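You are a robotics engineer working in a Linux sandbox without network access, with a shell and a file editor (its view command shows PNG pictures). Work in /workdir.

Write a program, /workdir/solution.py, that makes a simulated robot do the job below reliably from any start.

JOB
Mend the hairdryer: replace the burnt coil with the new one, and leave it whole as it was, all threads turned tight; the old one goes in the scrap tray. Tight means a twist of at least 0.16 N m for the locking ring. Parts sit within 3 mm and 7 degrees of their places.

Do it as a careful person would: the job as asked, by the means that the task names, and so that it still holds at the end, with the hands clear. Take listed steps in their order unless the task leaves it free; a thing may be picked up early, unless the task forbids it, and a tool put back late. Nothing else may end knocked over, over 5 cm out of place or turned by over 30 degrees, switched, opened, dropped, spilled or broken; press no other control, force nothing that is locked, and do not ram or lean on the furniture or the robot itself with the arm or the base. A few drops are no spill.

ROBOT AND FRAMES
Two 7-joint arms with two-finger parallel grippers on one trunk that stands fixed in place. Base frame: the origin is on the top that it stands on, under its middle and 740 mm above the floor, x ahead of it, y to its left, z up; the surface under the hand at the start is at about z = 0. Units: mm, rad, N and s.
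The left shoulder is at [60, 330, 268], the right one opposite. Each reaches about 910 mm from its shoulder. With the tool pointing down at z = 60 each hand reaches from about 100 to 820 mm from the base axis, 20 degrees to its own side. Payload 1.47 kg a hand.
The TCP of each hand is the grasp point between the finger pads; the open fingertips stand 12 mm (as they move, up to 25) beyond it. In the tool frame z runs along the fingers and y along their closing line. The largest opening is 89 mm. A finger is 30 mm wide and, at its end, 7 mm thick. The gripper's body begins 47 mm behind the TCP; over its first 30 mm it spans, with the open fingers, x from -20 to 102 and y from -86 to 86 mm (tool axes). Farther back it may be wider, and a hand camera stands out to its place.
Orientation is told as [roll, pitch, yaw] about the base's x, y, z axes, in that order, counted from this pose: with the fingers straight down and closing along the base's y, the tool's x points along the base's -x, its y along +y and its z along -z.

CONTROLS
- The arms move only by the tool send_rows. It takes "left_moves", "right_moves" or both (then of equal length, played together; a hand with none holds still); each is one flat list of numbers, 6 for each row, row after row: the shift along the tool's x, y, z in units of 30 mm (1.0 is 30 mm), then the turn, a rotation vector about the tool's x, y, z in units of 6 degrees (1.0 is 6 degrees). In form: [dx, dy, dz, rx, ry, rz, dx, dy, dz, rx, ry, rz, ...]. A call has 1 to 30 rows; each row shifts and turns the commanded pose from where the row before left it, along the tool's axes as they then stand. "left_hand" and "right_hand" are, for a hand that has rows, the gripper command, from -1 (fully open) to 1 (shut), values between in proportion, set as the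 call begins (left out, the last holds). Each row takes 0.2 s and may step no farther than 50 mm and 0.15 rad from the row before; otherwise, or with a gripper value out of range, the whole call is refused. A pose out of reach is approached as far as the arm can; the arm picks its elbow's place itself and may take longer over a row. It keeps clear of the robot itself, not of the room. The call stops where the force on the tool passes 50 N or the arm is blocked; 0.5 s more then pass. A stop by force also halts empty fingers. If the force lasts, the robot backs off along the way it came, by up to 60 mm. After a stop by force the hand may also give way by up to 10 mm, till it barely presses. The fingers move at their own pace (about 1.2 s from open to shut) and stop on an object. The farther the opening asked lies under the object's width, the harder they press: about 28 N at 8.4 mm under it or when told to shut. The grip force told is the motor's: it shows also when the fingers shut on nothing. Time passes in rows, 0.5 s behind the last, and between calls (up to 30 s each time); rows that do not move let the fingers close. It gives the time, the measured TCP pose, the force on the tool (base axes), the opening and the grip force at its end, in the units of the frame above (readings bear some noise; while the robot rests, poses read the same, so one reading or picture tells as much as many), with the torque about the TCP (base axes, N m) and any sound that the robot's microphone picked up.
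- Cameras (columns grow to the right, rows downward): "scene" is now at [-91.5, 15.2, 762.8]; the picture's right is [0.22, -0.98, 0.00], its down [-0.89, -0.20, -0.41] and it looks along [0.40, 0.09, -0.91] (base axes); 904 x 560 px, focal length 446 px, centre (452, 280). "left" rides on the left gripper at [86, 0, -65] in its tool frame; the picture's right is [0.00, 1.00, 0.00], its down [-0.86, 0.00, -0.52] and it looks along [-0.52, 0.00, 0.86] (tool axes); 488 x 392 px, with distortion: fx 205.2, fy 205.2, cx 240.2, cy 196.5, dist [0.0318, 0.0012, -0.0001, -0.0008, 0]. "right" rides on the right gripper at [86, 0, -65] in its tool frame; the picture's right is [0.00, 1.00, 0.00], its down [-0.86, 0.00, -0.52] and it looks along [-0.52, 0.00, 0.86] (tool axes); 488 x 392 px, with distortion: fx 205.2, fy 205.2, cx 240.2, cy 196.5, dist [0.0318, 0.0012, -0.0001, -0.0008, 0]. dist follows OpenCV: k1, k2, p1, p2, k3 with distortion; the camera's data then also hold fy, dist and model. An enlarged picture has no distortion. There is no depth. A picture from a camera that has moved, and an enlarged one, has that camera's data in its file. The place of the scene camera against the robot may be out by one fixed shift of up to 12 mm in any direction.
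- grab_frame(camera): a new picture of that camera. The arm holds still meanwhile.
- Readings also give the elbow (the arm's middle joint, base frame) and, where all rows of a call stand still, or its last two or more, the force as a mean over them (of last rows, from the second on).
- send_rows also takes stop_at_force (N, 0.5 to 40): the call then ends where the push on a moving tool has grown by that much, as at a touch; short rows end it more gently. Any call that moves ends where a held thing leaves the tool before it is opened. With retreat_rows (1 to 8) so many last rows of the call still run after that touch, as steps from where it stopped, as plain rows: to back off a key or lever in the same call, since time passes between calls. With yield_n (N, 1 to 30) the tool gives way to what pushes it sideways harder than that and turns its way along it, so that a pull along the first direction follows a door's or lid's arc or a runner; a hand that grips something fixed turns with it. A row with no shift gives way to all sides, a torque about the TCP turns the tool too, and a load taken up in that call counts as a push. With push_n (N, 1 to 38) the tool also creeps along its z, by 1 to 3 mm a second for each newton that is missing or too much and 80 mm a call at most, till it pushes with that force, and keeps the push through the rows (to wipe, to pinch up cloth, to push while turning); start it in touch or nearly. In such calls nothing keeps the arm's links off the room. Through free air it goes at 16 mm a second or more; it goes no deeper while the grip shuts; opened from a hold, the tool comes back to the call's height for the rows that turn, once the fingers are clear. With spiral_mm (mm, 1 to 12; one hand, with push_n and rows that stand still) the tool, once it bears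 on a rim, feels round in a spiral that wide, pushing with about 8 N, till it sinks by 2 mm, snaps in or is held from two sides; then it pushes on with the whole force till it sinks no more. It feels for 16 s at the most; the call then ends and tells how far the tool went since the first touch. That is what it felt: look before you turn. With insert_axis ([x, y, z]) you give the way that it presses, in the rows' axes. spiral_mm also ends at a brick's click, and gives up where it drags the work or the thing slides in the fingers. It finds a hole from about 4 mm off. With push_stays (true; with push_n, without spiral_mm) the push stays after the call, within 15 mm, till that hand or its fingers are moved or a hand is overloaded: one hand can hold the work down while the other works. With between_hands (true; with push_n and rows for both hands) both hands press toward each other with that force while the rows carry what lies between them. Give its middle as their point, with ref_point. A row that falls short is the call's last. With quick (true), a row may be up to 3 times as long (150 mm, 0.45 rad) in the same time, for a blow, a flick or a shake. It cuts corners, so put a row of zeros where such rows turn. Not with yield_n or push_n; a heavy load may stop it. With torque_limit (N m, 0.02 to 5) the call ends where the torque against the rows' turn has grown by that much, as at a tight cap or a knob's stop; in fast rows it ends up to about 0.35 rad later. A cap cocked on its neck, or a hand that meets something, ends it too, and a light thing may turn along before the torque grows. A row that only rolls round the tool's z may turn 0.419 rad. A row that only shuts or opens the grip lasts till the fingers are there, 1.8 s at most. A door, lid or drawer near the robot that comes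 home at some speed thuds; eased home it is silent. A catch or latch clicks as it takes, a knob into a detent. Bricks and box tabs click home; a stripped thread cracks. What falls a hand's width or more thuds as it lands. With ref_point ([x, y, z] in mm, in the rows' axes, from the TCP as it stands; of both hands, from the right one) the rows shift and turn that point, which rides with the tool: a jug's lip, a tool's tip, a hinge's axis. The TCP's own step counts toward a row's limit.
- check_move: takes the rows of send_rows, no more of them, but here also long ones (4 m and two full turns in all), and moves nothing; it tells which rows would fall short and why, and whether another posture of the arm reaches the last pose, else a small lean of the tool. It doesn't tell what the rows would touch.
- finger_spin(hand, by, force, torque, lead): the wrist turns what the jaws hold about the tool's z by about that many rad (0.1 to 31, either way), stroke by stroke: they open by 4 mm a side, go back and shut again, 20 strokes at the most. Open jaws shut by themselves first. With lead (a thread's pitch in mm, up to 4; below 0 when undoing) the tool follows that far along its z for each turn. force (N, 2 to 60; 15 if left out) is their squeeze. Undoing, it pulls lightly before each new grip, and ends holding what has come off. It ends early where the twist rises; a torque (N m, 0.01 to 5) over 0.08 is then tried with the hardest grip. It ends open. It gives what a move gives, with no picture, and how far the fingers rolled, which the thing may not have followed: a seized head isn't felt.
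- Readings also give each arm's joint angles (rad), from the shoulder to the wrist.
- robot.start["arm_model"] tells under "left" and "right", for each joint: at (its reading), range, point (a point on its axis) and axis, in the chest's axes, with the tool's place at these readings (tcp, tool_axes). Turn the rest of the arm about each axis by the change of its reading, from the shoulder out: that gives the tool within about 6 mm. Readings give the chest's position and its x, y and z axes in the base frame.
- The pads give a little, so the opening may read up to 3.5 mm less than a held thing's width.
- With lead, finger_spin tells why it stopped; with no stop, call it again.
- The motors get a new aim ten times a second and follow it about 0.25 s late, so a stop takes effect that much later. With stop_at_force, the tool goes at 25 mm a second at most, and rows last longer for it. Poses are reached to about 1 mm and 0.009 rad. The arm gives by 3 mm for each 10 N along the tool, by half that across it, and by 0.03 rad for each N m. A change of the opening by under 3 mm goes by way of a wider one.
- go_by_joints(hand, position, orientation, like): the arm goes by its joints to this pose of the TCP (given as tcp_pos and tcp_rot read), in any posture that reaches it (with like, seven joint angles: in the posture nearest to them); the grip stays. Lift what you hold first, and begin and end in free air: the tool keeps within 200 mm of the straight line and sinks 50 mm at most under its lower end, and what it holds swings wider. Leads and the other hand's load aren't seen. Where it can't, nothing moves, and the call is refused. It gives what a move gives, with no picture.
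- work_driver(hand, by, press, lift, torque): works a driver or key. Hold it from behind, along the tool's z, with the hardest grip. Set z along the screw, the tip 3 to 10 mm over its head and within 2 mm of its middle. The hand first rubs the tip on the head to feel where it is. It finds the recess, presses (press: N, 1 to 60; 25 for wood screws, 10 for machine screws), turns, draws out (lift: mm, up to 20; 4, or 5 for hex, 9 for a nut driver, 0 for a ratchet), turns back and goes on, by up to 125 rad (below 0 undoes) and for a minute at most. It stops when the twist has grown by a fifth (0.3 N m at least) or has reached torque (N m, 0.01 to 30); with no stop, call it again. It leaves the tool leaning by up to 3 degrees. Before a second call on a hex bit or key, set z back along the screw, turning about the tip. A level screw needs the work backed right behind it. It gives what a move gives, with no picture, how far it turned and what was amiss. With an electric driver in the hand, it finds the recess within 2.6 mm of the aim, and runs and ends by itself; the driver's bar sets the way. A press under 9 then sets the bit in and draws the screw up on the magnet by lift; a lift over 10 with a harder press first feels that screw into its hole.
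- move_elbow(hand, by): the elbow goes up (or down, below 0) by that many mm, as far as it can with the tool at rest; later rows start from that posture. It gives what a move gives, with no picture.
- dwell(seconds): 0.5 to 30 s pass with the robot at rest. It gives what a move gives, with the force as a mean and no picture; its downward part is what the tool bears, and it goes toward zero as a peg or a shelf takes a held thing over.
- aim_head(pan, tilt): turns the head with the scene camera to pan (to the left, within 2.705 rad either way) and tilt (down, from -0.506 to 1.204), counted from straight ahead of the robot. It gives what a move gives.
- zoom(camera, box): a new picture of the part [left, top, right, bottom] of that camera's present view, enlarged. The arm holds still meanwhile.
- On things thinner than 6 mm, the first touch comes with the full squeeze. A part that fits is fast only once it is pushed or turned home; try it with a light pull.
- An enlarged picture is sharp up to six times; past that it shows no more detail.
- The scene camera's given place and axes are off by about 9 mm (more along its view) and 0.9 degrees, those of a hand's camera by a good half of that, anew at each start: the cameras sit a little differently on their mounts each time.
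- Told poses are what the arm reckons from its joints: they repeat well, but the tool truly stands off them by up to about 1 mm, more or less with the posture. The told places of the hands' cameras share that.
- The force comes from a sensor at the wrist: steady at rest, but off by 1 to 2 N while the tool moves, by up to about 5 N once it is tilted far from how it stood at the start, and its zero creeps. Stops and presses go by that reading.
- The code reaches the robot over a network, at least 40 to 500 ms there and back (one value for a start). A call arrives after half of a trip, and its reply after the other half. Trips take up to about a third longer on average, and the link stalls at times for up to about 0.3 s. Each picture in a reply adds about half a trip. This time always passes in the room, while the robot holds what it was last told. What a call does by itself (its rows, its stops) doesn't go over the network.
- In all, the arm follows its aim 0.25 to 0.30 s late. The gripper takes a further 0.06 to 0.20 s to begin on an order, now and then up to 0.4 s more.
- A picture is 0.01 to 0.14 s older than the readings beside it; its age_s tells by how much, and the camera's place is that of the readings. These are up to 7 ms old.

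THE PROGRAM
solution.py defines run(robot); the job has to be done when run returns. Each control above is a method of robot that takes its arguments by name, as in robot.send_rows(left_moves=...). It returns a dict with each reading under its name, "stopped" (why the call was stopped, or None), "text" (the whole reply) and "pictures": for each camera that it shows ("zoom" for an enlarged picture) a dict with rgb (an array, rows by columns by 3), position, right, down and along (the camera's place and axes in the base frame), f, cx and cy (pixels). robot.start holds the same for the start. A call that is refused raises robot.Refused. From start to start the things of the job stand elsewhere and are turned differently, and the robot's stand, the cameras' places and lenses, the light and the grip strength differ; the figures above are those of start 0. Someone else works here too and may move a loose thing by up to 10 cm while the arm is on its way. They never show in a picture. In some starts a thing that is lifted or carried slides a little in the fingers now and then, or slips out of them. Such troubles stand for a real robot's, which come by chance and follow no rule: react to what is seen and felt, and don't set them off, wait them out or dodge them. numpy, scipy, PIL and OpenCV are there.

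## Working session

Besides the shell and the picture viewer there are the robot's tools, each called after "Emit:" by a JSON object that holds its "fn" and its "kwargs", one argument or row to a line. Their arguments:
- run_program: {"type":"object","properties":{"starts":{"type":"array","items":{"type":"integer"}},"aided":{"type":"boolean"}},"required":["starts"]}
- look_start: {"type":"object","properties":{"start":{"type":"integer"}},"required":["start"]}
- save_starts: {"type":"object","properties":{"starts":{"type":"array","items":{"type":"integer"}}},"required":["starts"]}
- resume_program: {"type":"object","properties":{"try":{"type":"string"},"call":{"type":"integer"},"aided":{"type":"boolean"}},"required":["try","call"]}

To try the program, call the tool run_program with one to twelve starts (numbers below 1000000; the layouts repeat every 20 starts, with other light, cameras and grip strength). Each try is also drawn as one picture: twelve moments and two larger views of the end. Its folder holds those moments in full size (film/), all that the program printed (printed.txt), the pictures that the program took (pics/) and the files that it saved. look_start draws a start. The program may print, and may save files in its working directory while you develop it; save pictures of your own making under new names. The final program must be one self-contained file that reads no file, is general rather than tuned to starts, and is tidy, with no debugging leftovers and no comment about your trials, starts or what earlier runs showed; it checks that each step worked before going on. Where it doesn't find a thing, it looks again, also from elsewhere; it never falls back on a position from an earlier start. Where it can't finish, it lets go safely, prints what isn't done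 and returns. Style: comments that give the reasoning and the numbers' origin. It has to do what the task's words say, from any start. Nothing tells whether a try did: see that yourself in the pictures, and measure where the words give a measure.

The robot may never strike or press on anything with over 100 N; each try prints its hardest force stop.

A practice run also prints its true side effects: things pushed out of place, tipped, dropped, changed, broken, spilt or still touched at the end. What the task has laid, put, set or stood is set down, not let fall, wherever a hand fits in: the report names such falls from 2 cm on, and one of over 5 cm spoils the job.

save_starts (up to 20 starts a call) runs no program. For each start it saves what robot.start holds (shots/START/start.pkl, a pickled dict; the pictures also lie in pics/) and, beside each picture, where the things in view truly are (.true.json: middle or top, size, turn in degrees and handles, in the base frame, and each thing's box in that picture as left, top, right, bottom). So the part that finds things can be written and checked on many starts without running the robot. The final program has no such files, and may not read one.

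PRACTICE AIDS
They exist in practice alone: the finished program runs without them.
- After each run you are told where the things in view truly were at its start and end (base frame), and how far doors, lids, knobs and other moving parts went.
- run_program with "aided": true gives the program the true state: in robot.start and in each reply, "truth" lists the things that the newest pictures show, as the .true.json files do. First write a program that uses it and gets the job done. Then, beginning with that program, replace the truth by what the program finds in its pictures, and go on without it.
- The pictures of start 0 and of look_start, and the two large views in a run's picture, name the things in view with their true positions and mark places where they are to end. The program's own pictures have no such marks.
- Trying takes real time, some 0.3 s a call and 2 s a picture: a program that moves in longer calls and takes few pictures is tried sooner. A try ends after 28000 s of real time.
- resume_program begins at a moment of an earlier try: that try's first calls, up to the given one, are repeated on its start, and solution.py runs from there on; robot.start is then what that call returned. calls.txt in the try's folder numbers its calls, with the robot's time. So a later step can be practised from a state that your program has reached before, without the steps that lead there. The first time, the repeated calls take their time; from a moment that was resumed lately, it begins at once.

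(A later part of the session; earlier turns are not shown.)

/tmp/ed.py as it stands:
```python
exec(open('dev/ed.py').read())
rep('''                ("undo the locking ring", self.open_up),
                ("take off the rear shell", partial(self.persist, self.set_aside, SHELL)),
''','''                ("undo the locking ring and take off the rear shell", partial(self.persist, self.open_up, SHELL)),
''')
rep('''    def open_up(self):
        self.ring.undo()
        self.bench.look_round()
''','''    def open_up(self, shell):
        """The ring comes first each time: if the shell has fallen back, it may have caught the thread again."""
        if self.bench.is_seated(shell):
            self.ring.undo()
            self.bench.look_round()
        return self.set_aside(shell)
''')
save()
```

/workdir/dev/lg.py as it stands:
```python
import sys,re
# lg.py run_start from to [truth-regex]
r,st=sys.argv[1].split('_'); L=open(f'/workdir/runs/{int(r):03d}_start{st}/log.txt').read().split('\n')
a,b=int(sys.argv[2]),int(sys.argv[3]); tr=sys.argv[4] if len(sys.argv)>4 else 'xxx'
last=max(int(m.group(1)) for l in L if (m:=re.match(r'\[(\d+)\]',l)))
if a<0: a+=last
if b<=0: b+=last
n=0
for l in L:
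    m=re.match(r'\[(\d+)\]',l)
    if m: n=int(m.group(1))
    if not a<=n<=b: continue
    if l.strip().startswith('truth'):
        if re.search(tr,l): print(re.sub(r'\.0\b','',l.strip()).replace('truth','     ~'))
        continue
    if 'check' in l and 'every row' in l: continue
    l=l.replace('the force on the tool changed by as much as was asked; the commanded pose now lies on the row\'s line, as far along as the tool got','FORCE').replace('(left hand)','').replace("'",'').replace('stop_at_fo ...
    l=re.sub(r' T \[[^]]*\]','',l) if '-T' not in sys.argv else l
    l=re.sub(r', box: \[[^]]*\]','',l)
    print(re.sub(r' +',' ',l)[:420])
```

```bash
cd /workdir && sed -n 330,760p src/main.py
```

```text
def rectangle(xy):
    """Middle, length, width and direction of the smallest rectangle round these points."""
    middle, (a, b), angle = cv2.minAreaRect(xy.astype(np.float32))
    return (np.array(middle), a, b, angle) if a > b else (np.array(middle), b, a, angle + 90)


# ---------------------------------------------------------------------------------------- moving
# A pose is [x, y, z, yaw, lean]. The jaws always close level. With a lean the fingers point toward
# the yaw, which takes the camera down. The yaw is not wrapped: it keeps count of the wrist's turn.

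SHOULDER = np.array([60.0, 330.0])  # of the left arm
STRAIGHT_DOWN = np.diag([-1.0, 1.0, -1.0])
FULL_GAP = 89.0
OUT_OF_REACH, LOST = "out of reach", "left the tool"  # the robot's own words


def tool_axes(pose):
    return rotation([0, 0, np.radians(pose[3])]) @ STRAIGHT_DOWN @ rotation([0, -np.radians(pose[4]), 0])


def drawn_back(pose, length):
    """The pose that far back along the fingers."""
    return np.r_[pose[:3] - length * tool_axes(pose)[:, 2], pose[3:]]


def at_height(pose, z):
    return np.r_[pose[:2], z, pose[3:]]


def straight(start, end, step=40.0, turn_step=7.5):
    """Poses from start to end, one for each row (the robot allows 50 mm and 8.6 degrees)."""
    change = end - start
    count = int(np.ceil(max(np.linalg.norm(change[:3]) / step, np.hypot(*change[3:]) / turn_step, 1e-6)))
    return [start + change * k / count for k in range(1, count + 1)]


def round_shoulder(start, end, pace):
    """Like straight, but on an arc round the shoulder, so that the hand never comes too near it."""
    polar = [np.r_[apart(p, SHOULDER), bearing(p[:2] - SHOULDER), p[2:]] for p in (start, end)]
    change = polar[1] - polar[0]
    length = np.linalg.norm([change[0], np.radians(change[1]) * max(polar[0][0], polar[1][0]), change[2]])
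    count = int(np.ceil(max(length / 36, np.hypot(*change[3:]) / 7.5, 1e-6) / pace))
    steps = [polar[0] + change * k / count for k in range(1, count + 1)]
    return [np.r_[SHOULDER + p[0] * heading(p[1]), p[2:]] for p in steps]


class Arm:
    """Turns poses into the robot's relative rows."""

    def __init__(self, robot, side):
        self.robot, self.side = robot, side
        self.reply = robot.start
        self.gap_asked = FULL_GAP
        joints = self.read("joint angles")
        self.pose = np.r_[0, 0, 0, 180 + np.degrees(joints[6] - joints[0] - joints[2]), 0]
        self.take_stock()

    def read(self, name):
        return np.array(self.reply[f"{self.side}_{name}"], float)

    @property
    def position(self):
        return self.read("tcp_pos")

    @property
    def axes(self):
        return Rotation.from_euler("xyz", self.read("tcp_rot")).as_matrix() @ STRAIGHT_DOWN

    @property
    def gap(self):
        return float(self.read("finger_gap"))

    @property
    def is_gripping(self):
        return self.gap > self.gap_asked + 3

    def take_stock(self):
        """Go on from the measured pose, as the robot does after a stop."""
        self.aim = self.position, self.axes
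        _, across, along = self.axes.T
        yaw = self.pose[3] + wrap(bearing(across) - 90 - self.pose[3])
        self.pose = np.r_[self.position, yaw, bearing([-along[2], along[:2] @ heading(yaw)])]

    def rows(self, poses):
        """The rows through these poses, and the aim that they leave. The robot drops the tiniest
        steps, so they are dropped here too and made up for in later rows."""
        position, axes = self.aim
        numbers = []
        for pose in poses:
            turn = Rotation.from_matrix(axes.T @ tool_axes(pose)).as_rotvec(degrees=True)
            row = np.r_[(pose[:3] - position) @ axes / 30, turn / 6].round(3)
            row[np.abs(row) < 0.003] = 0
            position, axes = position + axes @ row[:3] * 30, axes @ rotation(np.radians(row[3:] * 6))
            numbers += row.tolist()
        return {f"{self.side}_moves": numbers}, (position, axes)

    def can_follow(self, poses):
        thinned = poses[::-((len(poses) + 29) // 30)][::-1]  # a check takes 30 rows, but also long ones
        return "every row is in reach" in self.robot.check_move(**self.rows(thinned)[0])["text"]

    def follow(self, poses, loaded=False, **options):
        """Go through the poses. Returns why the robot stopped short, or None."""
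        for first in range(0, len(poses), 30):
            part = poses[first:first + 30]
            moves, aim = self.rows(part)
            self.reply = self.robot.send_rows(**moves, **options)
            if self.reply["stopped"] or OUT_OF_REACH in self.reply["text"]:
                self.take_stock()
                return self.reply["stopped"] or OUT_OF_REACH
            self.aim, self.pose = aim, part[-1]
            if not loaded:
                # The robot's own aim is never told. Each reading lies within 1 mm of it, so drawing
                # ours part of the way toward the readings keeps the two from drifting apart.
                turn = Rotation.from_matrix(aim[1].T @ self.axes).as_rotvec()
                self.aim = aim[0] + 0.4 * (self.position - aim[0]), aim[1] @ rotation(0.4 * turn)
        return None

    def move(self, pose, step=40.0, **options):
        return self.follow(straight(self.pose, pose, step), **options)

    def set_gap(self, gap):
        self.gap_asked = gap
        self.reply = self.robot.send_rows(**{f"{self.side}_moves": [0.0] * 6,
                                             f"{self.side}_hand": 1 - 2 * gap / FULL_GAP})

    def feel_for_hole(self, force, width):
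        self.reply = self.robot.send_rows(**{f"{self.side}_moves": [0.0] * 12}, push_n=force, spiral_mm=width)
        self.take_stock()


# ---------------------------------------------------------------------------------------- keeping clear

CLEARANCE = 12  # covers the head camera's error about where things stand
Box = namedtuple("Box", "middle axes half rounding")


def block(xy, direction, length, width, height):
    return Box(np.r_[xy[:2], height / 2], rotation([0, 0, np.radians(direction)]),
               np.array([length, width, height]) / 2, 0)


def post(xy, radius, height):
    """An upright round thing. Its rounded top is raised so that it covers the real edge."""
    core = max(height - radius / 2, 0)
    return Box(np.r_[xy[:2], core / 2], np.eye(3), np.array([0, 0, core / 2]), radius)


def hand_balls(gap):
    """Balls [x, y, z, radius] in the tool frame that cover fingers, knuckles, camera, body and wrist."""
    side = gap / 2
    jaw = [(0, side + 3, 10, 15), (0, side + 8, -15, 17), (0, side + 22, -45, 20), (0, side + 15, -75, 25)]
    return np.array(jaw + [(x, -y, z, r) for x, y, z, r in jaw]
                    + [(86, 0, -70, 28), (55, 0, -110, 35), (0, 0, -95, 48), (0, 0, -150, 55),
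                       (0, 0, -200, 60), (0, 0, -250, 80), (-70, 0, -270, 75)], float)


def distance(points, boxes):
    """How far each point is from the nearest box."""
    least = np.full(points.shape[:-1], np.inf)
    for box in boxes:
        outside = np.maximum(np.abs((points - box.middle) @ box.axes) - box.half, 0)
        least = np.minimum(least, np.linalg.norm(outside, axis=-1) - box.rounding)
    return least


def room(poses, balls, boxes):
    """The least distance between the balls, carried through these poses, and the boxes."""
    centres = np.array([pose[:3] + balls[:, :3] @ tool_axes(pose).T for pose in poses])
    return (distance(centres, boxes) - balls[:, 3]).min()


# ---------------------------------------------------------------------------------------- the bench

# The parts' own measures. face: the look of its top, and top: that face's height over the foot. side: its
# look when toppled. width: where it is gripped. radius: the largest. hold: the TCP's height over the foot,
# as deep as the dryer and the palm allow. depth: how far below the TCP it may reach if it slides in the
# fingers. seat: the foot's height in the dryer. snag: the least that it stands higher there when it has
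# caught on a rim. period: of its symmetry.
Part = namedtuple("Part", "name face top side width radius hold depth seat snag period")
SHELL = Part("rear shell", GRILLE, 78, SHELL_SIDE, 50, 31, 65, 103, 75, 28, 360)  # the loose ring hangs on it
OLD_COIL = Part("burnt coil", BURNT_STAR, 54, BURNT_SIDE, 33, 21, 57, 78, 45, 21, 60)
NEW_COIL = OLD_COIL._replace(name="new coil", face=STAR, side=COIL_SIDE)
SHIELD = Part("heat shield", MOUTH, 55, SHIELD_SIDE, 41, 21, 53, 75, 49, 22, 360)
MOTOR = Part("motor", DISC, 30, MOTOR_SIDE, 24, 21, 34, 54, 100, 2.5, 360)
FAN = Part("fan", HUB, 15, FAN_SIDE, 38, 19, 25, 45, 130, 10, 360)
# These three only rest on one another. They travel as one stack, the jaws on shield and motor at once,
# but a slip can part them.
STACK = SHIELD._replace(name="motor stack", face=HUB, top=96, side=None)
FANLESS = SHIELD._replace(name="shield with the motor", face=DISC, top=81, side=None)
BLOWER = MOTOR._replace(name="motor with the fan", face=HUB, top=45, side=BLOWER_SIDE, width=41, hold=25)
GROUPS = {STACK: (SHIELD, MOTOR, FAN), FANLESS: (SHIELD, MOTOR), BLOWER: (MOTOR, FAN)}
PALM_ON_STACK = 50.5  # the TCP's height over the stack's foot when the palm rests on the motor's shaft
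LYING_AXIS, LYING_HOLD = 19.5, 30  # heights of a toppled part's middle, and of the TCP that grips it

# How a part is held: the width between the jaws, and the TCP's height and lean for setting it down.
Hold = namedtuple("Hold", "width height lean")

RIM = 75  # height of the front shell's rim
TRAY_LENGTH, TRAY_WIDTH, TRAY_FLOOR, TRAY_RIM = 130, 110, 4, 30
WORK_AREA = np.array([300.0, 180.0, 0.0]), 480  # middle and reach of the table before the robot
RIGHT_REST = np.array([270.0, -250.0, 480.0, -20.0, 0.0])  # high up, before its own shoulder
LOOKOUT = np.array([370.0, 400.0, 350.0, 225.0, 0.0])  # here the left arm hides least from the head
SECOND_LOOKOUT = np.array([420.0, 120.0, 390.0, 150.0, 0.0])  # and from here it hides other places
OPEN_MIDDLE = np.array([220.0, 50.0])  # by way of this place the hand gets round the head's mast
CRAMPED = 200  # with the wrist nearer to the shoulder than this, the elbow is folded nearly to its end
STRETCHED = 680  # and beyond this it is straight
WRIST = 250  # how far it lies behind the TCP
LEANS = (0, 14, 21, 30, 45)  # a leaning hand reaches nearer to the shoulder
HEAD_TILT = 1.145
FAR, NEAR, CLOSE = 140, 90, 46  # the TCP's heights over a part for a first look, a second and a last
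HIGH = 280  # and over the table for a wide view
CARRY = 42  # parts are carried this high: over the tray's rim, yet with no long way to fall


class Bench:
    """Knows what stands where, and takes the left hand about without touching any of it."""

    def __init__(self, robot):
        self.robot = robot
        self.arm = Arm(robot, "left")
        self.arm_at_start = self.arm.position, self.arm.axes
        self.mounts = {"scene": np.zeros(6), "left": np.zeros(6)}
        self.head_view = self.table = None  # the head camera's latest picture, and the plan drawn from it
        self.axis = None  # xy of the dryer
        self.handle = None  # the direction of its handle
        self.backdrop, self.bystanders = [], []  # boxes
        self.tray = None  # middle, length, width, direction
        self.feet = {}  # where each part stands
        self.facing = {}  # which way its pattern lay when it was last seen
        self.toppled = set()
        self.held = self.hold = None  # the part in the hand, and how it is held
        self.failed_grips = []

    # ------------------------------------------------------------------ pictures

    def picture(self, camera):
        return View(self.robot.grab_frame(camera=camera)["pictures"][camera], self.mounts[camera])

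    def zoom(self, camera, point, reach):
        """An enlarged picture that shows `reach` mm round the point."""
        whole = self.head_view if camera == "scene" else self.hand_view()
        half = np.clip(reach * whole.focal[1] / whole.local(point)[2], whole.size[1] / 12, whole.size[1] / 2)
        half = half * whole.size / whole.size[1]
        middle = np.clip(whole.pixel(point), half, whole.size - half)
        box = np.r_[middle - half, middle + half].round().astype(int).tolist()
        return View(self.robot.zoom(camera=camera, box=box)["pictures"]["zoom"], self.mounts[camera])

    def hand_view(self):
        """The hand camera as it stands now, without taking a picture."""
        picture = dict(self.robot.start["pictures"]["left"])
        position, axes = self.arm_at_start
        turn = self.arm.axes @ axes.T
        picture["position"] = self.arm.position + turn @ (picture["position"] - position)
        picture.update({key: turn @ picture[key] for key in ("right", "down", "along")})
        return View(picture, self.mounts["left"])

    def head_looks(self):
        """Take fresh pictures of the table for as long as the caller asks, each from elsewhere."""
        for lookout, pan in ((LOOKOUT, 0.22), (SECOND_LOOKOUT, 0.65), (LOOKOUT, -0.25)):
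            self.travel(lookout)
            self.robot.aim_head(pan=pan, tilt=HEAD_TILT)
            self.head_view = self.picture("scene")
            self.table = Plan(self.head_view, *WORK_AREA)
            yield self.head_view

    # ------------------------------------------------------------------ finding things

    def survey(self):
        right = Arm(self.robot, "right")
        right.pose[3] = wrap(right.pose[3])
        for arm, pose in ((right, RIGHT_REST), (self.arm, LOOKOUT)):
            stop = arm.move(at_height(arm.pose, max(arm.pose[2], LOOKOUT[2]))) or arm.move(pose)
            if stop:
                raise Trouble(f"the {arm.side} arm cannot get out of the head camera's way: {stop}")
        if not any(self.find_dryer() and self.calibrate() for _ in self.head_looks()):
            raise Trouble("the dryer is not in sight")
        self.look_round()
        if self.tray is None:
            self.find_tray(self.axis)
        if NEW_COIL not in self.feet:
            self.find([NEW_COIL], [np.r_[self.axis + 150 * heading(self.handle + 180), 0]])

    def find_dryer(self):
        """The fixture's plate is the only thing bluer than the table, but for its print on the leaflet."""
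        plates = self.table.blobs((self.table.warm < -0.05) & (self.table.light < -0.3), 1500, join=24)
        for plate in plates[:4]:
            middle, _, _, direction = rectangle(plate)
            near = np.r_[middle, SHELL.seat + SHELL.top]
            hit = match_by_size(self.zoom("scene", near, 150), GRILLE, near, 130, 25)
            if hit.score > SURE:
                self.axis = self.head_view.at_height(hit.point, near[2])[:2]
                self.handle = direction + 180 * (heading(direction) @ (middle - self.axis) < 0)
                return True
        return False

    def calibrate(self):
        """Find the hand camera's mount and the dryer's axis together, from the grille at its known
        height: seen from opposite sides the mount's error changes sign, and its size gives the range."""
        top = np.r_[self.axis, SHELL.seat + SHELL.top]
        outward = bearing(self.axis - SHOULDER)
        sightings = []
        for height, yaw, reach in ((FAR, 80, 45), (CLOSE, 80, 20), (CLOSE, 260, 25)):
            self.travel(np.r_[top[:2], top[2] + height, outward + yaw, 0])
            view = self.zoom("left", top, reach + 30)
            hit = match_by_size(view, GRILLE, top, reach, 20)
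            if hit.score < SURE:
                return False
            sightings.append((view.picture, view.local(hit.point)))
            top = np.r_[hit.point[:2], top[2]]

        def misfit(guess):
            errors = [guess[:3] / 5, guess[3:6] / 0.01]  # the mount is told to be off by about this much
            for picture, seen in sightings:
                due = View(picture, guess[:6]).local(np.r_[guess[6:], top[2]])
                errors += [(seen[:2] * due[2] / seen[2] - due[:2]) / 0.3, [(seen[2] / due[2] - 1) / 0.01]]
            return np.concatenate(errors)

        fit = least_squares(misfit, np.r_[np.zeros(6), top[:2]])
        if fit.cost > 25:  # about ten times what these errors should add up to
            return False
        # The head camera saw the same grille: its miss there holds for the rest of the table too.
        self.mounts["scene"][:3] = np.r_[fit.x[6:] - self.axis, 0] @ self.head_view.axes
        self.mounts["left"], self.axis = fit.x[:6], fit.x[6:]
        self.feet.update({part: np.r_[self.axis, part.seat] for part in (SHELL, STACK, OLD_COIL)})
        return True

    def look_round(self):
        """Note with the head camera what stands round the closed dryer; someone may have moved it."""
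        view = next(self.head_looks())
        facing = [angle + round(self.handle) + 90 for angle in LEAFLET.angles]  # it stands along the fixture
        edge = match(view, LEAFLET._replace(angles=facing), np.r_[self.axis, 0], 350)
        if edge.score > SURE:
            # Its front rises by 265 over a depth of 97; the box is the slab behind that face.
            axes = rotation([0, 0, np.radians(edge.angle)]) @ rotation([0, np.radians(20), 0])
            card = Box(edge.point + axes @ [40, 0, 141], axes, np.array([40, 215, 141]), 0)
            # A wall runs along behind it, so its back edge, twice that deep, is as far as the hand may go.
            wall = block(edge.point[:2] + (194 + 500) * heading(self.handle + 90), self.handle, 2000, 1000, 1000)
            self.backdrop = [card, wall]
        self.tray = tray_in(view, *WORK_AREA) or self.tray
        self.bystanders = []
        for middle in small_warm_things(view):
            near = np.r_[middle, NEW_COIL.top]
            hit = match(self.zoom("scene", near, 60), STAR, near, 30)
            if hit.score > SURE:
                self.feet[NEW_COIL] = np.r_[hit.point[:2], 0]
            else:
                self.bystanders.append(post(middle, 25, 45))

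    def find_tray(self, near):
        """Look at the tray from above, till it is found right under the hand."""
        def places():
            yield near
            for view in self.head_looks():
                tray = tray_in(view, *WORK_AREA)
                if tray:
                    yield tray[0]
            yield from round_about(near, 200)

        for place in places():
            for _ in range(4):
                tray = self.hover(place, 220) and tray_in(self.picture("left"), place, 220)
                if not tray:
                    break
                self.tray = tray
                if apart(tray[0], place) < 30:
                    return
                place = tray[0]
        raise Trouble("the scrap tray is not in sight")

    def in_tray(self, foot):
        middle, length, width, direction = self.tray
        along, across = (abs((foot[:2] - middle) @ heading(direction + turn)) for turn in (0, 90))
        return along < length / 2 - 15 and across < width / 2 - 15

    def look_for(self, part, foot, reach):
        """Look with the hand camera for the part's top, and note where it stands."""
        top = foot + [0, 0, part.top]
        view = self.zoom("left", top, reach + 25)
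        hit = match(view, part.face, top, reach)
        if hit.score < part.face.sure or part in (OLD_COIL, NEW_COIL) and coil_at(view, hit.point) is not part:
            return False
        self.feet[part], self.facing[part] = np.r_[hit.point[:2], foot[2]], hit.angle
        self.toppled.discard(part)
        if part is NEW_COIL:  # the head camera may have taken it for something else
            self.bystanders = [box for box in self.bystanders if apart(box.middle, hit.point) > 25]
        return True

    def look_again(self, part):
        """A like face at another height seems to shift and to shrink as the camera comes nearer."""
        foot = self.feet.pop(part)
        return (self.is_vacant(foot, part, 10) and self.hover(foot, part.top + NEAR)
                and self.look_for(part, foot, 5))

    def look_for_toppled(self, part, near):
        """Follow a part that is on its side till it has stopped rolling, and note how it lies.
        The first look is from high up, where the fingers hide nothing and all is seen at much one slant."""
        middle = np.r_[near[:2], LYING_AXIS]
        if part not in self.toppled:
            self.hover(middle, HIGH)
        for _ in range(12):
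            hit = match(self.zoom("left", middle, 150), part.side, middle, 125, self.obstacles(part))
            if hit.score < part.side.sure:
                return False
            if apart(hit.point, middle) < 1.5:
                foot = np.r_[hit.point[:2], 0]
                # Seen at a slant, an upright part has much the same outline; its top tells them apart.
                if not (self.look_for(part, foot, 60) and self.look_again(part)):
                    self.feet[part], self.facing[part] = foot, hit.angle
                    self.toppled.add(part)
                return True
            middle = hit.point
            self.hover(middle, part.top + FAR)
            self.robot.dwell(seconds=2)
        return False

    def is_vacant(self, xy, part, space):
        """Whether all else that is known keeps that far from this place."""
        return distance(np.r_[xy[:2], 25], self.obstacles(part)) > space

    def scan_for(self, parts):
        """Places where enlarged pictures of the head camera show something like these parts, best first."""
        looks = [(part.face, part.top, ()) for part in parts]
        looks += [(part.side, LYING_AXIS, self.obstacles(part)) for part in parts if part.side]
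        hits = []
        for y, x in product((110, 330, -110, 550), (90, 310, 530)):
            view = self.zoom("scene", np.array([x, y, parts[0].top / 2]), 160)
            for look, height, taken in looks:
                hit = match(view, look, np.array([x, y, height]), 115, taken)
                hits.append((hit.score / look.sure, *hit.point[:2]))
        # A half hidden part scores low, and the hand camera has the last word anyway.
        return [np.array([x, y, 0]) for likeness, x, y in sorted(hits, reverse=True)[:5] if likeness > 0.65]
```

```bash
cd /workdir && sed -n 760,1100p src/main.py
```

```text
        return [np.array([x, y, 0]) for likeness, x, y in sorted(hits, reverse=True)[:5] if likeness > 0.65]

    def find(self, parts, likely):
        """Find one of these parts and return it. The hand camera looks from above: at the likely places,
        else anywhere on the table."""
        def places():
            yield from likely
            for _ in self.head_looks():
                yield from self.scan_for(parts) + likely[:1]
            yield from (np.r_[xy, 0] for xy in round_about(likely[-1], 160))

        for foot in places():
            inside = foot[2] > TRAY_FLOOR
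            height = CLOSE if inside and not self.arm.is_gripping else FAR  # a held piece hides what is close
            for part in [part for part in parts if not inside or part.seat == foot[2]]:
                if not self.hover(foot, foot[2] + max(part.top for part in parts) + height):
                    break
                due = None if part in self.toppled else self.feet.get(part)
                if self.look_for(part, foot, 8 if inside else 115):
                    if inside or due is not None and apart(due, self.feet[part]) < 12 or self.look_again(part):
                        return part
                if part.side and not inside and self.look_for_toppled(part, foot):
                    return part
        raise Trouble(f"the {parts[-1].name} is not to be seen anywhere")

    def parts_of(self, whole):
        """The parts in which it now is, from the bottom up."""
        return sorted((part for part in self.feet if pieces(part)[0] in pieces(whole)), key=lambda p: p.seat)

    # ------------------------------------------------------------------ getting about

    def in_dryer(self, part):
        return bool(self.feet[part][2] == part.seat)

    def is_seated(self, part):
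        """The camera looks at a slant, so a part that sits too high seems to be off the axis too."""
        return self.in_dryer(part) and apart(self.feet[part], self.axis) < 4

    def dryer_height(self, but=None):
        return max([RIM] + [part.seat + part.top for part in self.feet
                            if part not in (but, self.held) and self.in_dryer(part)])

    def loose_things(self, but=None):
        boxes = [block(foot, self.facing[part], part.top, 2 * part.radius, 2 * part.radius)
                 if part in self.toppled else post(foot, part.radius, foot[2] + part.top)
                 for part, foot in self.feet.items() if part not in (but, self.held) and not self.in_dryer(part)]
        if self.tray:
            middle, length, width, direction = self.tray
            boxes += [block(middle + out / 2 * heading(direction + turn), direction + turn, 4, wall, TRAY_RIM)
                      for turn, out, wall in zip(range(0, 360, 90), (length, width) * 2, (width, length) * 2)]
        return boxes + self.backdrop + self.bystanders

    def obstacles(self, but=None):
        if not self.feet:
            return []
        fixture = block(self.axis + 95 * heading(self.handle), self.handle, 140, 70, 66)
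        head_post = block(np.array([5, 0]), 0, 110, 70, 135)
        return self.loose_things(but) + [post(self.axis, 28, self.dryer_height(but)), fixture, head_post]

    def route(self, pose, via, low):
        """The way there through free air: straight up, across, and down. It runs at one height that
        clears everything, or else low, rising only over what stands in the way."""
        arm, part = self.arm, self.held
        balls = hand_balls(arm.gap)
        if part:
            drop = np.arange(part.depth - part.radius - 10, -1, -15)
            balls = np.vstack([balls, [(0, 0, z, part.radius) for z in drop]])
        stations = [arm.pose] + ([] if via is None else [np.r_[via, (arm.pose + pose)[2:4] / 2, 0]]) + [pose]
        level = [p for start, end in zip(stations, stations[1:])
                 for p in round_shoulder(at_height(start, 0), at_height(end, 0), 0.5 if part else 1)]
        boxes = self.obstacles()
        ends = arm.pose[2], pose[2]
        choices = (max(ends) if not low else part.hold + CARRY if part else min(ends)) + np.arange(0, 250, 10)
        heights = [next((z for z in choices if room([at_height(p, z)], balls, boxes) > CLEARANCE), choices[-1])
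                   for p in level]
        heights = maximum_filter1d(heights, 3 if low else 2 * len(level))
        path = [arm.pose]
        for corner in [at_height(arm.pose, max(heights[0], arm.pose[2]))] + list(map(at_height, level, heights)):
            if np.abs(corner - path[-1]).max() > 1:
                path += straight(path[-1], corner, 25 if part else 40, 8)
        return path[1:] + straight(path[-1], pose, 25)

    def is_holding(self):
        return abs(self.arm.gap - self.hold.width) < 2.5

    def check_hold(self):
        if self.held and not self.is_holding():
            raise Mishap(f"the {self.held.name} slipped from the fingers")

    def go(self, pose, onward=()):
        """Go there if the arm can, and could go on through `onward`. Returns whether it did."""
        for via, low in product((None, OPEN_MIDDLE), (True, False) if self.held else (False, True)):
            path = self.route(pose, via, low)
            if self.arm.can_follow(path + list(onward)):
                stop = self.arm.follow(path)
                self.check_hold()
                if not stop:
                    return True
                if LOST in stop:
                    raise Mishap("a piece fell from the fingers")
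                if stop != OUT_OF_REACH:
                    raise Trouble(f"the arm stopped on its way: {stop}")
        return False

    def travel(self, pose):
        """Go to a pose in the open, if need be by rising and turning to the middle of the table first."""
        halfway = np.r_[OPEN_MIDDLE, 300, 150, 0]
        if not (self.go(pose) or self.go(halfway) and self.go(pose)):
            raise Trouble("the arm finds no way")

    def hover(self, xy, z):
        """Bring the hand, fingers down, over xy. The camera looks toward the yaw, so where the robot's
        body is in the way it can also look from farther back."""
        middle = bearing(xy[:2] - SHOULDER) + 180  # of the wrist's range
        options = [(back + (abs(twist) + abs(middle + twist - self.arm.pose[3])) / 4,
                    np.r_[xy[:2] - back * heading(middle + twist), z, middle + twist, 0])
                   for back in (0, 60, 120) for twist in range(-120, 121, 40)]
        balls, boxes = hand_balls(self.arm.gap), self.obstacles()
        return any(CRAMPED < apart(pose, SHOULDER) < STRETCHED and room([pose], balls, boxes) > CLEARANCE
                   and self.go(pose) for _, pose in sorted(options, key=lambda option: option[0]))

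    def merit(self, pose, gap, boxes):
        """How good a grip is. Room round the hand counts most; with too little, the merit is None."""
        balls = hand_balls(gap)
        space = room([pose], balls, boxes)
        twist = abs(pose[3] - bearing(pose[:2] - SHOULDER) - 180)  # of the wrist, from its middle
        # Balls and boxes stand out from the real things, and the last 30 mm go by feel.
        if twist > 125 or space < -14 or room([drawn_back(pose, 30), drawn_back(pose, 60)], balls, boxes) < 0:
            return None
        cramp = max(CRAMPED - apart(drawn_back(pose, WRIST), SHOULDER), 0)
        failed = sum(np.abs(pose - other).max() < 20 for other in self.failed_grips)
        return min(space, 25) + 4 * min(space, 0) - 3 * cramp - 50 * failed - twist / 30

    def grips(self, part, foot, holds, best_yaw=None):
        """Poses of the hand, each with its hold, for the part at `foot`; the best first."""
        boxes = self.loose_things(part) if foot[2] == part.seat else self.obstacles(part)
        first = bearing(foot[:2] - SHOULDER) if best_yaw is None else best_yaw
        options = []
        for hold, turn in product(holds, range(-540, 541, 15)):
            pose = np.r_[foot[:2], foot[2] + hold.height, first + turn, hold.lean]
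            bonus = -max(hold.lean, 25) * (hold.lean > 0)
            if best_yaw is not None:
                period = 360 if hold.height == LYING_HOLD else part.period
                bonus -= np.sqrt(min(turn % period, -turn % period)) * 2.5 + abs(turn) / 20
            options.append((self.merit(pose, hold.width + 24, boxes), bonus, pose, hold))
        return best_first(options)

    def side_grips(self, part, foot, facing):
        """The same for a toppled part: across it, or else end to end.

        Held across, it is upright once the hand has leaned over by 95 degrees (the motor: 113). Wrist and
        camera clear the table from -48 to 35. That is enough: a coil or the shield rocks onto its foot
        from up to 36 degrees off, and the squat motor from 45.
        """
        boxes = self.obstacles(part)
        across = next(2 * radius for _, end, radius, _ in part.side.sections if end > 0)
        to_foot = part.side.sections[-1][1]
        righting = {} if part is OLD_COIL else {(0, 35): -48, (0, 25): -48, (180, -48): 35}  # lean afterward
        options = []
        ways = facing + np.array([0, 180] if part in (SHIELD, FAN) else [0])  # both ends are alike
        for footward, turn, lean, shift in product(ways, range(-540, 541, 90), (0, 25, 35, -48), (0, 11, 18)):
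            if (turn % 180 == 0) != (shift > 0) or part.side.tilt and not shift:
                continue
            pose = np.r_[foot[:2] - shift * heading(footward), LYING_HOLD, footward + turn, lean]
            hold, bonus = Hold(across if shift else part.top, LYING_HOLD, lean), -abs(lean) / 2
            if (turn % 360, lean) in righting:
                hold, bonus = Hold(across, max(to_foot + shift, 27), righting[turn % 360, lean]), abs(lean)
            options.append((self.merit(pose, hold.width + 16, boxes), bonus - shift / 10, pose, hold))
        return best_first(options)

    def laying_grips(self, foot, turn):
        """Poses that lay the held part down so that the next grip can stand it up, which is easiest
        with its foot toward the shoulder. `turn` is the hand's yaw against the way to that foot."""
        def can_be_righted(facing):
            return any(hold.height != LYING_HOLD for _, hold in self.side_grips(self.held, foot, facing)[:3])

        grips = self.grips(self.held, foot, [self.hold], bearing(SHOULDER - foot[:2]) + turn)
        return [(pose, hold) for pose, hold in grips[:3] if can_be_righted(pose[3] - turn)]

    def approach(self, grips, before):
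        """Go to before(pose) for the first of the grips that can be reached; returns that grip, or None."""
        for pose, hold in grips:
            beyond = at_height(pose, pose[2] - 6)
            # Near its limits the arm's posture counts, so the last stretch is checked again from there.
            if self.go(before(pose), [beyond]) and self.arm.can_follow(straight(self.arm.pose, beyond, 5)):
                return pose, hold
        return None

    def free_spots(self, part):
        """Bare places on the table with room for the hand round them, the nearest first."""
        for space in (85, 60):  # room for the open jaws turned any way, or at least some way
            for radius, side in product(range(120, 420, 20), sorted(range(-180, 180, 10), key=abs)):
                spot = np.r_[self.axis + radius * heading(self.handle + 180 + side), 0]
                if (CRAMPED + 30 < apart(spot, SHOULDER) < 620 and self.is_vacant(spot, part, space)
                        and self.table.is_bare(spot, 40)):
                    yield spot

    def tray_spots(self):
        """The middle of the tray, and after that a place on its most open side."""
        middle = self.tray[0]
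        return [np.r_[middle + shift * heading(bearing(OPEN_MIDDLE - middle)), TRAY_FLOOR] for shift in (0, 25)]


def pieces(part):
    return GROUPS.get(part, (part,))


def made_of(these):
    """The parts that these pieces can make up. The most telling face comes first: what is known by it
    cannot be taken for a plainer thing afterward."""
    parts = STACK, BLOWER, FAN, FANLESS, MOTOR, SHIELD, OLD_COIL, NEW_COIL, SHELL
    return [part for part in parts if set(pieces(part)) <= set(these)]


def best_first(options):
    possible = [option for option in options if option[0] is not None]
    return [option[2:] for option in sorted(possible, key=lambda option: -option[0] - option[1])]


def coil_at(view, top):
    """Both coils have the same star. Against the picture as a whole, which takes out exposure and tint,
    its middle is about as light in clean mica, and 0.3 as light in soot."""
    middle = view.plan(top, 5, 1)[0][..., 0].mean()
    return NEW_COIL if middle > 0.55 * np.median(view.rgb[..., 0]) else OLD_COIL


def round_about(xy, radius):
    return [xy[:2] + radius * heading(direction) for direction in range(0, 360, 60)]


def tray_in(view, near, reach):
    """The scrap tray is the one large red rectangle."""
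    plan = Plan(view, np.r_[near[:2], TRAY_RIM], reach)
    for blob in plan.blobs(plan.red > 0.5, 6000, join=9):
        tray = rectangle(blob)
        if abs(tray[1] - TRAY_LENGTH) < 25 and abs(tray[2] - TRAY_WIDTH) < 25:
            return tray
    return None


def small_warm_things(view):
    """Middles of copper, gold or orange things of a coil's size that stand on bare table."""
    plan = Plan(view, WORK_AREA[0] + [0, 0, NEW_COIL.top / 2], WORK_AREA[1])
    for blob in plan.blobs(plan.warm > 0.45, 400, join=9):
        radius = np.linalg.norm(plan.points[..., :2] - blob.mean(axis=0), axis=-1)
        around = plan.warm[(radius > 40) & (radius < 55)]
        if len(blob) * plan.STEP ** 2 < 5000 and (around < 0.1).mean() > 0.3:
            yield blob.mean(axis=0)


# ---------------------------------------------------------------------------------------- the ring

class Ring:
    """Turns the locking ring stroke by stroke.

    It lies too deep under the shell's top to be gripped from above. Leaning by 52 degrees, the palm
    just clears the shell and the camera the table, and the whole hand swings round the dryer's axis.
    """
    WIDTH, LEAN, GRIP_HEIGHT = 62, 52, 75
    THREAD, PITCH = 3 * 360, 3.0  # three turns from tight to free
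    TIGHT = 0.4  # well over the 0.16 that is asked: the wrist's reading is only good to about 0.1

    def __init__(self, bench):
        self.bench, self.arm = bench, bench.arm
        self.undone = 0  # degrees from tight
        self.low = self.high = None  # the sides, seen from the axis, between which the hand swings

    @property
    def side(self):
        return self.arm.pose[3] - 180

    def pose(self, side, undone):
        rise = np.clip(undone, 0, self.THREAD) / 360 * self.PITCH * 0.9  # lags a little: never pulls
        grip = np.r_[self.bench.axis, self.GRIP_HEIGHT + rise, side + 180, self.LEAN]
        return drawn_back(grip, 9)  # the pads' middle is 9 ahead of the TCP

    def arc(self, start, end, holding=False, step=7.0):
        sides = np.linspace(start, end, max(int(np.ceil(abs(end - start) / step)), 1) + 1)[1:]
        return [self.pose(side, self.undone + holding * (side - start)) for side in sides]

    def over_dryer(self, side):
        return np.r_[self.bench.axis, SHELL.seat + SHELL.top + CLOSE, side + 180, 0]

    def take_stance(self):
        """Choose the arc for the strokes and put the open jaws round the ring."""
        bench, arm = self.bench, self.arm
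        runs = [[]]
        # Within 65 degrees of the side opposite the handle the fingers keep off handle and switch.
        for side in wrap(bench.handle + 180) + np.arange(-65, 66, 5):
            pose = self.pose(side, 0)
            if room([pose, drawn_back(pose, 60)], hand_balls(self.WIDTH + 14), bench.loose_things()) > CLEARANCE:
                runs[-1].append(side)
            else:
                runs.append([])
        sides = max(runs, key=len)
        arm.set_gap(self.WIDTH + 14)
        for high in sides[:5:-2]:
            self.low, self.high = max(sides[0], high - 90), high
            middle = (self.low + high) / 2
            grip = self.pose(middle, self.undone)
            # The elbow may settle otherwise in the real strokes, so the check goes 8 degrees farther.
            strokes = self.arc(middle, high + 8, step=15) + self.arc(high + 8, self.low, step=15)
            if arm.can_follow([drawn_back(grip, 130), grip] + strokes):
                bench.travel(self.over_dryer(middle))
                if (arm.move(drawn_back(grip, 130)) or arm.move(drawn_back(grip, 40))
                        or arm.move(grip, step=5, stop_at_force=10)):
                    raise Trouble("something is in the way to the ring")
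                return
        raise Trouble("there is no room to turn the ring")

    def swing(self, end, holding=False, step=7.0, **options):
        """Swing to that side. Where the arm's reach ends first, the arc is cut short for good."""
        start = self.side
        stop = self.arm.follow(self.arc(start, end, holding, step), loaded=holding, **options)
        self.undone += holding * (self.side - start)
        if stop != OUT_OF_REACH:
            return stop
        self.low, self.high = (self.low, self.side - 8) if end > start else (self.side + 8, self.high)
        if self.high - self.low < 20:
            raise Trouble("the arm cannot swing round the ring")
        return None

    def open_and_swing(self, side):
        if self.arm.gap_asked < self.WIDTH:
            self.arm.set_gap(self.WIDTH + 12)
        if self.swing(side):
            raise Trouble("the open hand meets something beside the ring")

    def close(self, squeeze=6):
        """6 mm under the width gives about 17 N: the fingers slip before they could harm the thread."""
        self.arm.set_gap(self.WIDTH - squeeze)
        if abs(self.arm.gap - self.WIDTH + 1.5) > 2.5:
            raise Trouble("the jaws do not get hold of the ring")

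    def leave(self):
        arm = self.arm
        self.open_and_swing((self.low + self.high) / 2)
        clear = self.over_dryer(self.side) + [0, 0, 20, 0, 0]
        if arm.move(drawn_back(arm.pose, 130), step=25) or arm.move(clear):
            raise Trouble("the hand cannot get away from the ring")
```

```bash
cd /workdir && sed -n 1100,1440p src/main.py
```

```text
    def is_free(self):
        """Pull the gripped ring up by 3 mm. On its thread it stays and the arm gives instead."""
        arm = self.arm
        pose, height, force = arm.pose, arm.position[2], arm.read("wrist_force")[2]
        arm.move(pose + [0, 0, 3, 0, 0], loaded=True)
        if arm.position[2] - height > 1.5 and force - arm.read("wrist_force")[2] < 3.5:
            return True  # let go, it settles on the thread's start by itself
        arm.move(pose, loaded=True, stop_at_force=15)
        return False

    def turn_out(self):
        while self.undone < self.THREAD + 720:
            self.open_and_swing(self.low)
            self.close()
            stop = self.swing(self.high, holding=True)
            if stop:
                raise Trouble(f"the ring does not turn: {stop}")
            if self.undone >= self.THREAD and self.is_free():
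                self.undone = self.THREAD
                return
        raise Trouble("the ring does not come off")

    def twist(self):
        """The torque on the hand about the dryer's axis."""
        (x, y), force = (self.arm.position[:2] - self.bench.axis) / 1000, self.arm.read("wrist_force")
        return self.arm.read("ft_torque")[2] + x * force[1] - y * force[0]

    def twist_home(self):
        """Creep on by single degrees and read the twist at rest; returns it once the ring is tight.
        A stop by torque comes late and jerks the hand back, so it cannot serve as the last word."""
        self.open_and_swing((self.low + self.high) / 2 + 15)
        zero = self.twist()
        self.close(7)
        for _ in range(30):
            self.swing(self.side - 1, holding=True)
            if self.twist() - zero > self.TIGHT:
                return self.twist() - zero
        return None

    def turn_in(self):
        while self.undone > -360:
            self.open_and_swing(self.high)
            self.close()
            step = 7.0 if self.undone > self.high - self.low + 60 else 3.0  # slowly toward the end
            twist = self.swing(self.low, True, step, torque_limit=0.3) and self.twist_home()
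            if twist:
                return twist
        return None

    def undo(self):
        self.take_stance()
        self.turn_out()
        self.leave()

    def do_up(self):
        self.take_stance()
        for _ in range(2):
            twist = self.turn_in()
            if twist and self.undone < 120:  # 1 mm of travel; if it is fast any earlier, the thread has crossed
                self.leave()
                return twist
            if twist:
                self.turn_out()
        raise Trouble("the ring does not run home on its thread")


# ---------------------------------------------------------------------------------------- the job

class Job:
    def __init__(self, robot):
        self.bench = Bench(robot)
        self.arm = self.bench.arm
        self.ring = Ring(self.bench)
        self.turned = defaultdict(float)  # each part's turn against its way in the dryer
        self.old_facing = 0  # how the burnt coil's plates stood
        self.taken_yaw = None  # the hand's yaw when it took the held part

    def steps(self):
        return [("look over the bench", self.bench.survey),
                ("undo the locking ring and take off the rear shell", partial(self.persist, self.open_up, SHELL)),
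                ("take out fan, motor and heat shield", partial(self.persist, self.set_aside, STACK)),
                ("put the burnt coil in the scrap tray", partial(self.persist, self.scrap, OLD_COIL)),
                ("fit the new coil", partial(self.persist, self.fit, NEW_COIL)),
                ("put back heat shield, motor and fan", partial(self.persist, self.fit, STACK)),
                ("put on the rear shell", partial(self.persist, self.fit, SHELL)),
                ("tighten the locking ring", self.close_up)]

    def open_up(self, shell):
        """The ring comes first each time: if the shell has fallen back, it may have caught the thread again."""
        if self.bench.is_seated(shell):
            self.ring.undo()
            self.bench.look_round()
        return self.set_aside(shell)

    def close_up(self):
        bench = self.bench
        bench.look_round()
        twist = self.ring.do_up()
        if not (bench.look_for(SHELL, bench.feet[SHELL], 20) and bench.is_seated(SHELL)):
            raise Trouble("the rear shell does not sit right under the ring")
        print(f"The locking ring took a twist of {twist:.2f} N m.")
        bench.travel(LOOKOUT)

    def persist(self, work, whole):
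        """Work on, each time from where things were last seen, till nothing is left to do."""
        task = work
        for _ in range(24):
            try:
                if task(whole):
                    return
                task = work
            except Mishap as mishap:
                print(f"Once more: {mishap}.")
                task = self.recover
        raise Trouble(f"the {whole.name} cannot be brought to its place")

    def set_aside(self, whole):
        bench = self.bench
        for part in reversed(bench.parts_of(whole)):
            if bench.in_dryer(part):
                self.carry(bench.find([part], [bench.feet[part]]), bench.free_spots(part))
                return False
        return True

    def fit(self, whole):
        bench = self.bench
        base = bench.axis
        for part in bench.parts_of(whole):
            if not bench.is_seated(part):
                self.carry(bench.find([part], [bench.feet[part]]), [np.r_[base, part.seat]])
                return False
            base = bench.feet[part][:2]  # each has some play, and the next has to meet it where it is
        return True

    def scrap(self, coil):
        """The tray may be moved at any time, so only a fresh look at both counts as success."""
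        bench = self.bench
        bench.find_tray(bench.tray[0])
        bench.find([coil], [bench.feet[coil]])
        if bench.in_tray(bench.feet[coil]):
            return True
        self.carry(coil, bench.tray_spots())
        return False

    def carry(self, part, places):
        """Take the part from where it was just seen to one of the places, and see that it stands there.
        A slanting grip only serves to get it into the open, where it can be taken from above."""
        bench = self.bench
        upright = part not in bench.toppled
        self.take(part, *(self.line_up(part) if upright else self.line_up_toppled(part)))
        direct = bench.hold.lean == 0 and (upright or part is OLD_COIL)
        foot = self.put(places if direct else bench.free_spots(part))
        if direct and upright and not bench.look_for(part, foot, 20):
            raise Mishap(f"the {part.name} does not stand as it was put")

    def line_up(self, part):
        """Bring the open hand before the part and look once more; returns the pose and hold to take it."""
        bench, foot = self.bench, self.bench.feet[part]
        self.arm.set_gap(part.width + 24)
        grip = bench.approach(bench.grips(part, foot, [Hold(part.width, part.hold, lean) for lean in LEANS]),
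                              lambda pose: drawn_back(pose, part.top - part.hold + CLOSE))
        if grip is None:
            raise Trouble(f"the {part.name} is out of reach")
        if not bench.look_for(part, foot, 20):
            raise Mishap(f"the {part.name} is no longer where it was")
        return np.r_[bench.feet[part][:2], grip[0][2:]], grip[1]

    def line_up_toppled(self, part):
        bench = self.bench
        grips = bench.side_grips(part, bench.feet[part], bench.facing[part])
        grip = bench.approach(grips, partial(drawn_back, length=70))
        if grip is None:
            raise Trouble(f"the {part.name} lies where the hand cannot take it")
        self.arm.set_gap(grip[1].width + 16)
        return grip

    def take(self, part, grip, hold):
        bench, arm = self.bench, self.arm
        opening, before = arm.gap_asked, drawn_back(grip, np.linalg.norm(arm.pose[:3] - grip[:3]) - 8)
        blocked = arm.move(before) or arm.move(grip, step=5, stop_at_force=5)
        if not blocked:
            arm.set_gap(hold.width - 11)  # the full squeeze
        if blocked or abs(arm.gap - hold.width) > 2.5:
            arm.set_gap(opening)
            arm.move(before, step=15)
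            bench.failed_grips.append(grip)
            raise Mishap(f"the jaws did not get hold of the {part.name}")
        inside = bench.in_dryer(part)
        if part is OLD_COIL and inside:
            self.old_facing = bench.facing[part]
        if part is NEW_COIL:
            self.turned[part] = bench.facing[part] - self.old_facing
        bench.held, bench.hold, self.taken_yaw = part, hold, grip[3]
        clear = at_height(grip, inside * bench.dryer_height() + part.depth)
        if grip[4] and not arm.can_follow(straight(grip, clear, 5)):
            clear = before  # close to the robot's body, only the way that the hand came is open
        stop = arm.move(clear, step=5, stop_at_force=12)
        bench.check_hold()
        if stop:
            self.lower_and_open()
            raise Mishap(f"the {part.name} caught on its way up")

    def put(self, places):
        """Set the held part down at the first of these places that can be reached; returns that place."""
        bench, arm = self.bench, self.arm
        part, hold = bench.held, bench.hold
        for foot in places:
            inside = foot[2] == part.seat
            over = (bench.dryer_height() if inside else foot[2]) + part.depth + 3
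            if part is not OLD_COIL and hold.height == LYING_HOLD:
                grips = bench.laying_grips(foot, self.taken_yaw - bench.facing[part])
            else:  # into the dryer turned as it was, and elsewhere with no needless turning
                grips = bench.grips(part, foot, [hold], self.taken_yaw - inside * self.turned[part])
            grip = bench.approach(grips, partial(at_height, z=over))
            if grip is not None:
                break
        else:
            raise Trouble(f"there is no place in reach for the {part.name}")
        pose = grip[0]
        if not self.lower(part, pose, inside):
            if not inside:
                bench.bystanders.append(post(foot, 25, 60))
            self.put(bench.free_spots(part))
            raise Mishap(f"the {part.name} met something on its way down")
        if part in (STACK, FANLESS) and not self.has_shield(foot):
            raise Mishap("the heat shield has slid out from under the motor")
        arm.set_gap(hold.width + 24)
        bench.held, bench.feet[part] = None, foot
        self.turned[part] += pose[3] - self.taken_yaw
        arm.move(np.r_[foot[:2], foot[2] + part.top + CLOSE, pose[3], 0], step=15)
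        return foot

    def lower(self, part, pose, inside):
        """Go down till the part bears on something; returns whether that is where it should."""
        arm = self.arm
        for feels_left in range(3 * inside, -1, -1):
            arm.move(at_height(arm.pose, pose[2] - 4), step=3, stop_at_force=4)
            self.bench.check_hold()
            # It may have slid in the fingers. On the table, whatever could be in the way is 30 high or more.
            if arm.position[2] < pose[2] + (part.snag if inside else max(part.snag, 26)):
                return True
            if feels_left:
                arm.feel_for_hole(6, 4)
        return False

    def has_shield(self, foot):
        """The shield stops the hand over the table, and in the dryer it hides the coil's copper."""
        if foot[2] != STACK.seat:
            return self.arm.position[2] > foot[2] + STACK.hold - 2.5
        side = np.r_[foot[:2] - STACK.radius * heading(self.arm.pose[3]), RIM + 14]  # toward the camera
        return np.percentile(redness(self.bench.picture("left").plan(side, 4, 0.5)[0]), 75) < 0.2

    def lower_and_open(self):
        """Set down what the jaws hold on whatever is under it, and draw the hand off."""
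        arm = self.arm
        arm.move(at_height(arm.pose, 25), step=3, stop_at_force=4)  # there the fingertips reach the table
        arm.set_gap(min(arm.gap + 24, FULL_GAP))
        self.bench.held = None
        arm.move(drawn_back(arm.pose, 70), step=15)

    def recover(self, whole):
        """After a mishap, find every piece again and empty the hand."""
        bench, arm = self.bench, self.arm
        likely = [np.r_[arm.pose[:2], 0]]
        likely += [foot for foot in map(bench.feet.pop, bench.parts_of(whole)) if foot[2] <= TRAY_FLOOR]
        seat = [np.r_[bench.axis, whole.seat]]
        caught = self.caught()
        missing = set(pieces(whole)) - set(pieces(caught))
        try:
            while missing:
                missing -= set(pieces(bench.find(made_of(missing), seat + likely)))
                seat = []
        finally:
            if caught and arm.is_gripping:
                any(bench.hover(spot, caught.top + NEAR) for spot in bench.free_spots(caught))
                bench.feet[caught] = np.r_[arm.pose[:2], 0]
                self.lower_and_open()
        for part in {STACK, FANLESS} & set(bench.parts_of(whole)):
            self.square_up(part)

    def caught(self):
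        """The upper piece of the stack that has stayed in the jaws, if any. All else is let down."""
        bench, arm = self.bench, self.arm
        part, bench.held = bench.held, None
        if part and arm.is_gripping:
            if part in GROUPS:
                only_fan = FAN in pieces(part) and arm.gap < FAN.width + 1
                return FAN if only_fan else made_of(pieces(part)[1:])[0]
            self.lower_and_open()
        return None

    def square_up(self, part):
        """After a fall the motor may sit cocked in the shield's mouth. With the palm on its shaft, closing
        the jaws from one side after another works it home; the palm then sinks 3 mm lower."""
        bench, arm = self.bench, self.arm
        foot = np.r_[bench.axis, part.seat] if bench.in_dryer(part) else bench.feet[part]
        for twist in (135, 225, 165, 255, 105, 195) * 2:
            arm.set_gap(part.width + 24)
            grips = bench.grips(part, foot, [Hold(part.width, PALM_ON_STACK, 0)],
                                bearing(foot[:2] - SHOULDER) + twist)
            grip = bench.approach(grips, partial(at_height, z=foot[2] + part.top + CLOSE))
            if grip is None:
                return
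            arm.move(drawn_back(grip[0], -4), step=3, stop_at_force=5)
            if not 1.5 < arm.position[2] - grip[0][2] < 12:
                return
            arm.set_gap(part.width - 8)
        arm.set_gap(part.width + 24)

    def let_go(self):
        """Leave nothing in the hand and the hand clear, however far the job has come."""
        bench, arm = self.bench, self.arm
        if bench.held:
            try:
                self.put(bench.free_spots(bench.held))
            except Trouble:
                if bench.held:
                    self.lower_and_open()
        arm.set_gap(min(arm.gap + 14, FULL_GAP))
        if arm.pose[2] < 200:
            arm.move(drawn_back(arm.pose, 130), step=10, stop_at_force=15)


def run(robot):
    job = Job(robot)
    steps = job.steps()
    try:
        while steps:
            steps[0][1]()
            steps.pop(0)
        print("The hairdryer is mended, and the burnt coil is in the scrap tray.")
    except (Trouble, robot.Refused) as trouble:
        print(f"Stopped: {trouble}.")
        print("Not done: " + "; ".join(name for name, _ in steps) + ".")
        try:
            job.let_go()
        except (Trouble, robot.Refused) as further:
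            print(f"The hand could not be drawn clear: {further}.")
```

```bash
cd /workdir && cat dev/ed.py dev/build.sh && python3 dev/lg.py 063_start229 76 96 | cut -c1-330
```

```text
s=open('/workdir/src/main.py').read()
def rep(a,b):
    global s
    assert s.count(a)==1,(s.count(a),a)
    s=s.replace(a,b)
def cut(a,b,new):
    global s
    assert s.count(a)==1,(s.count(a),a)
    i=s.index(a); j=s.index(b,i)
    s=s[:i]+new+s[j:]
def save(): open('/workdir/src/main.py','w').write(s)
#!/bin/bash
cd /workdir; cat src/main.py dev/wrap.py "$@" > solution.py; python3 -m py_compile solution.pyTraceback (most recent call last):
  File "/workdir/dev/lg.py", line 3, in <module>
    r,st=sys.argv[1].split('_'); L=open(f'/workdir/runs/{int(r):03d}_start{st}/log.txt').read().split('\n')
                                   ~~~~^^^^^^^^^^^^^^^^^^^^^^^^^^^^^^^^^^^^^^^^^^^^^^^^^
FileNotFoundError: [Errno 2] No such file or directory: '/workdir/runs/063_startstart229/log.txt'
```

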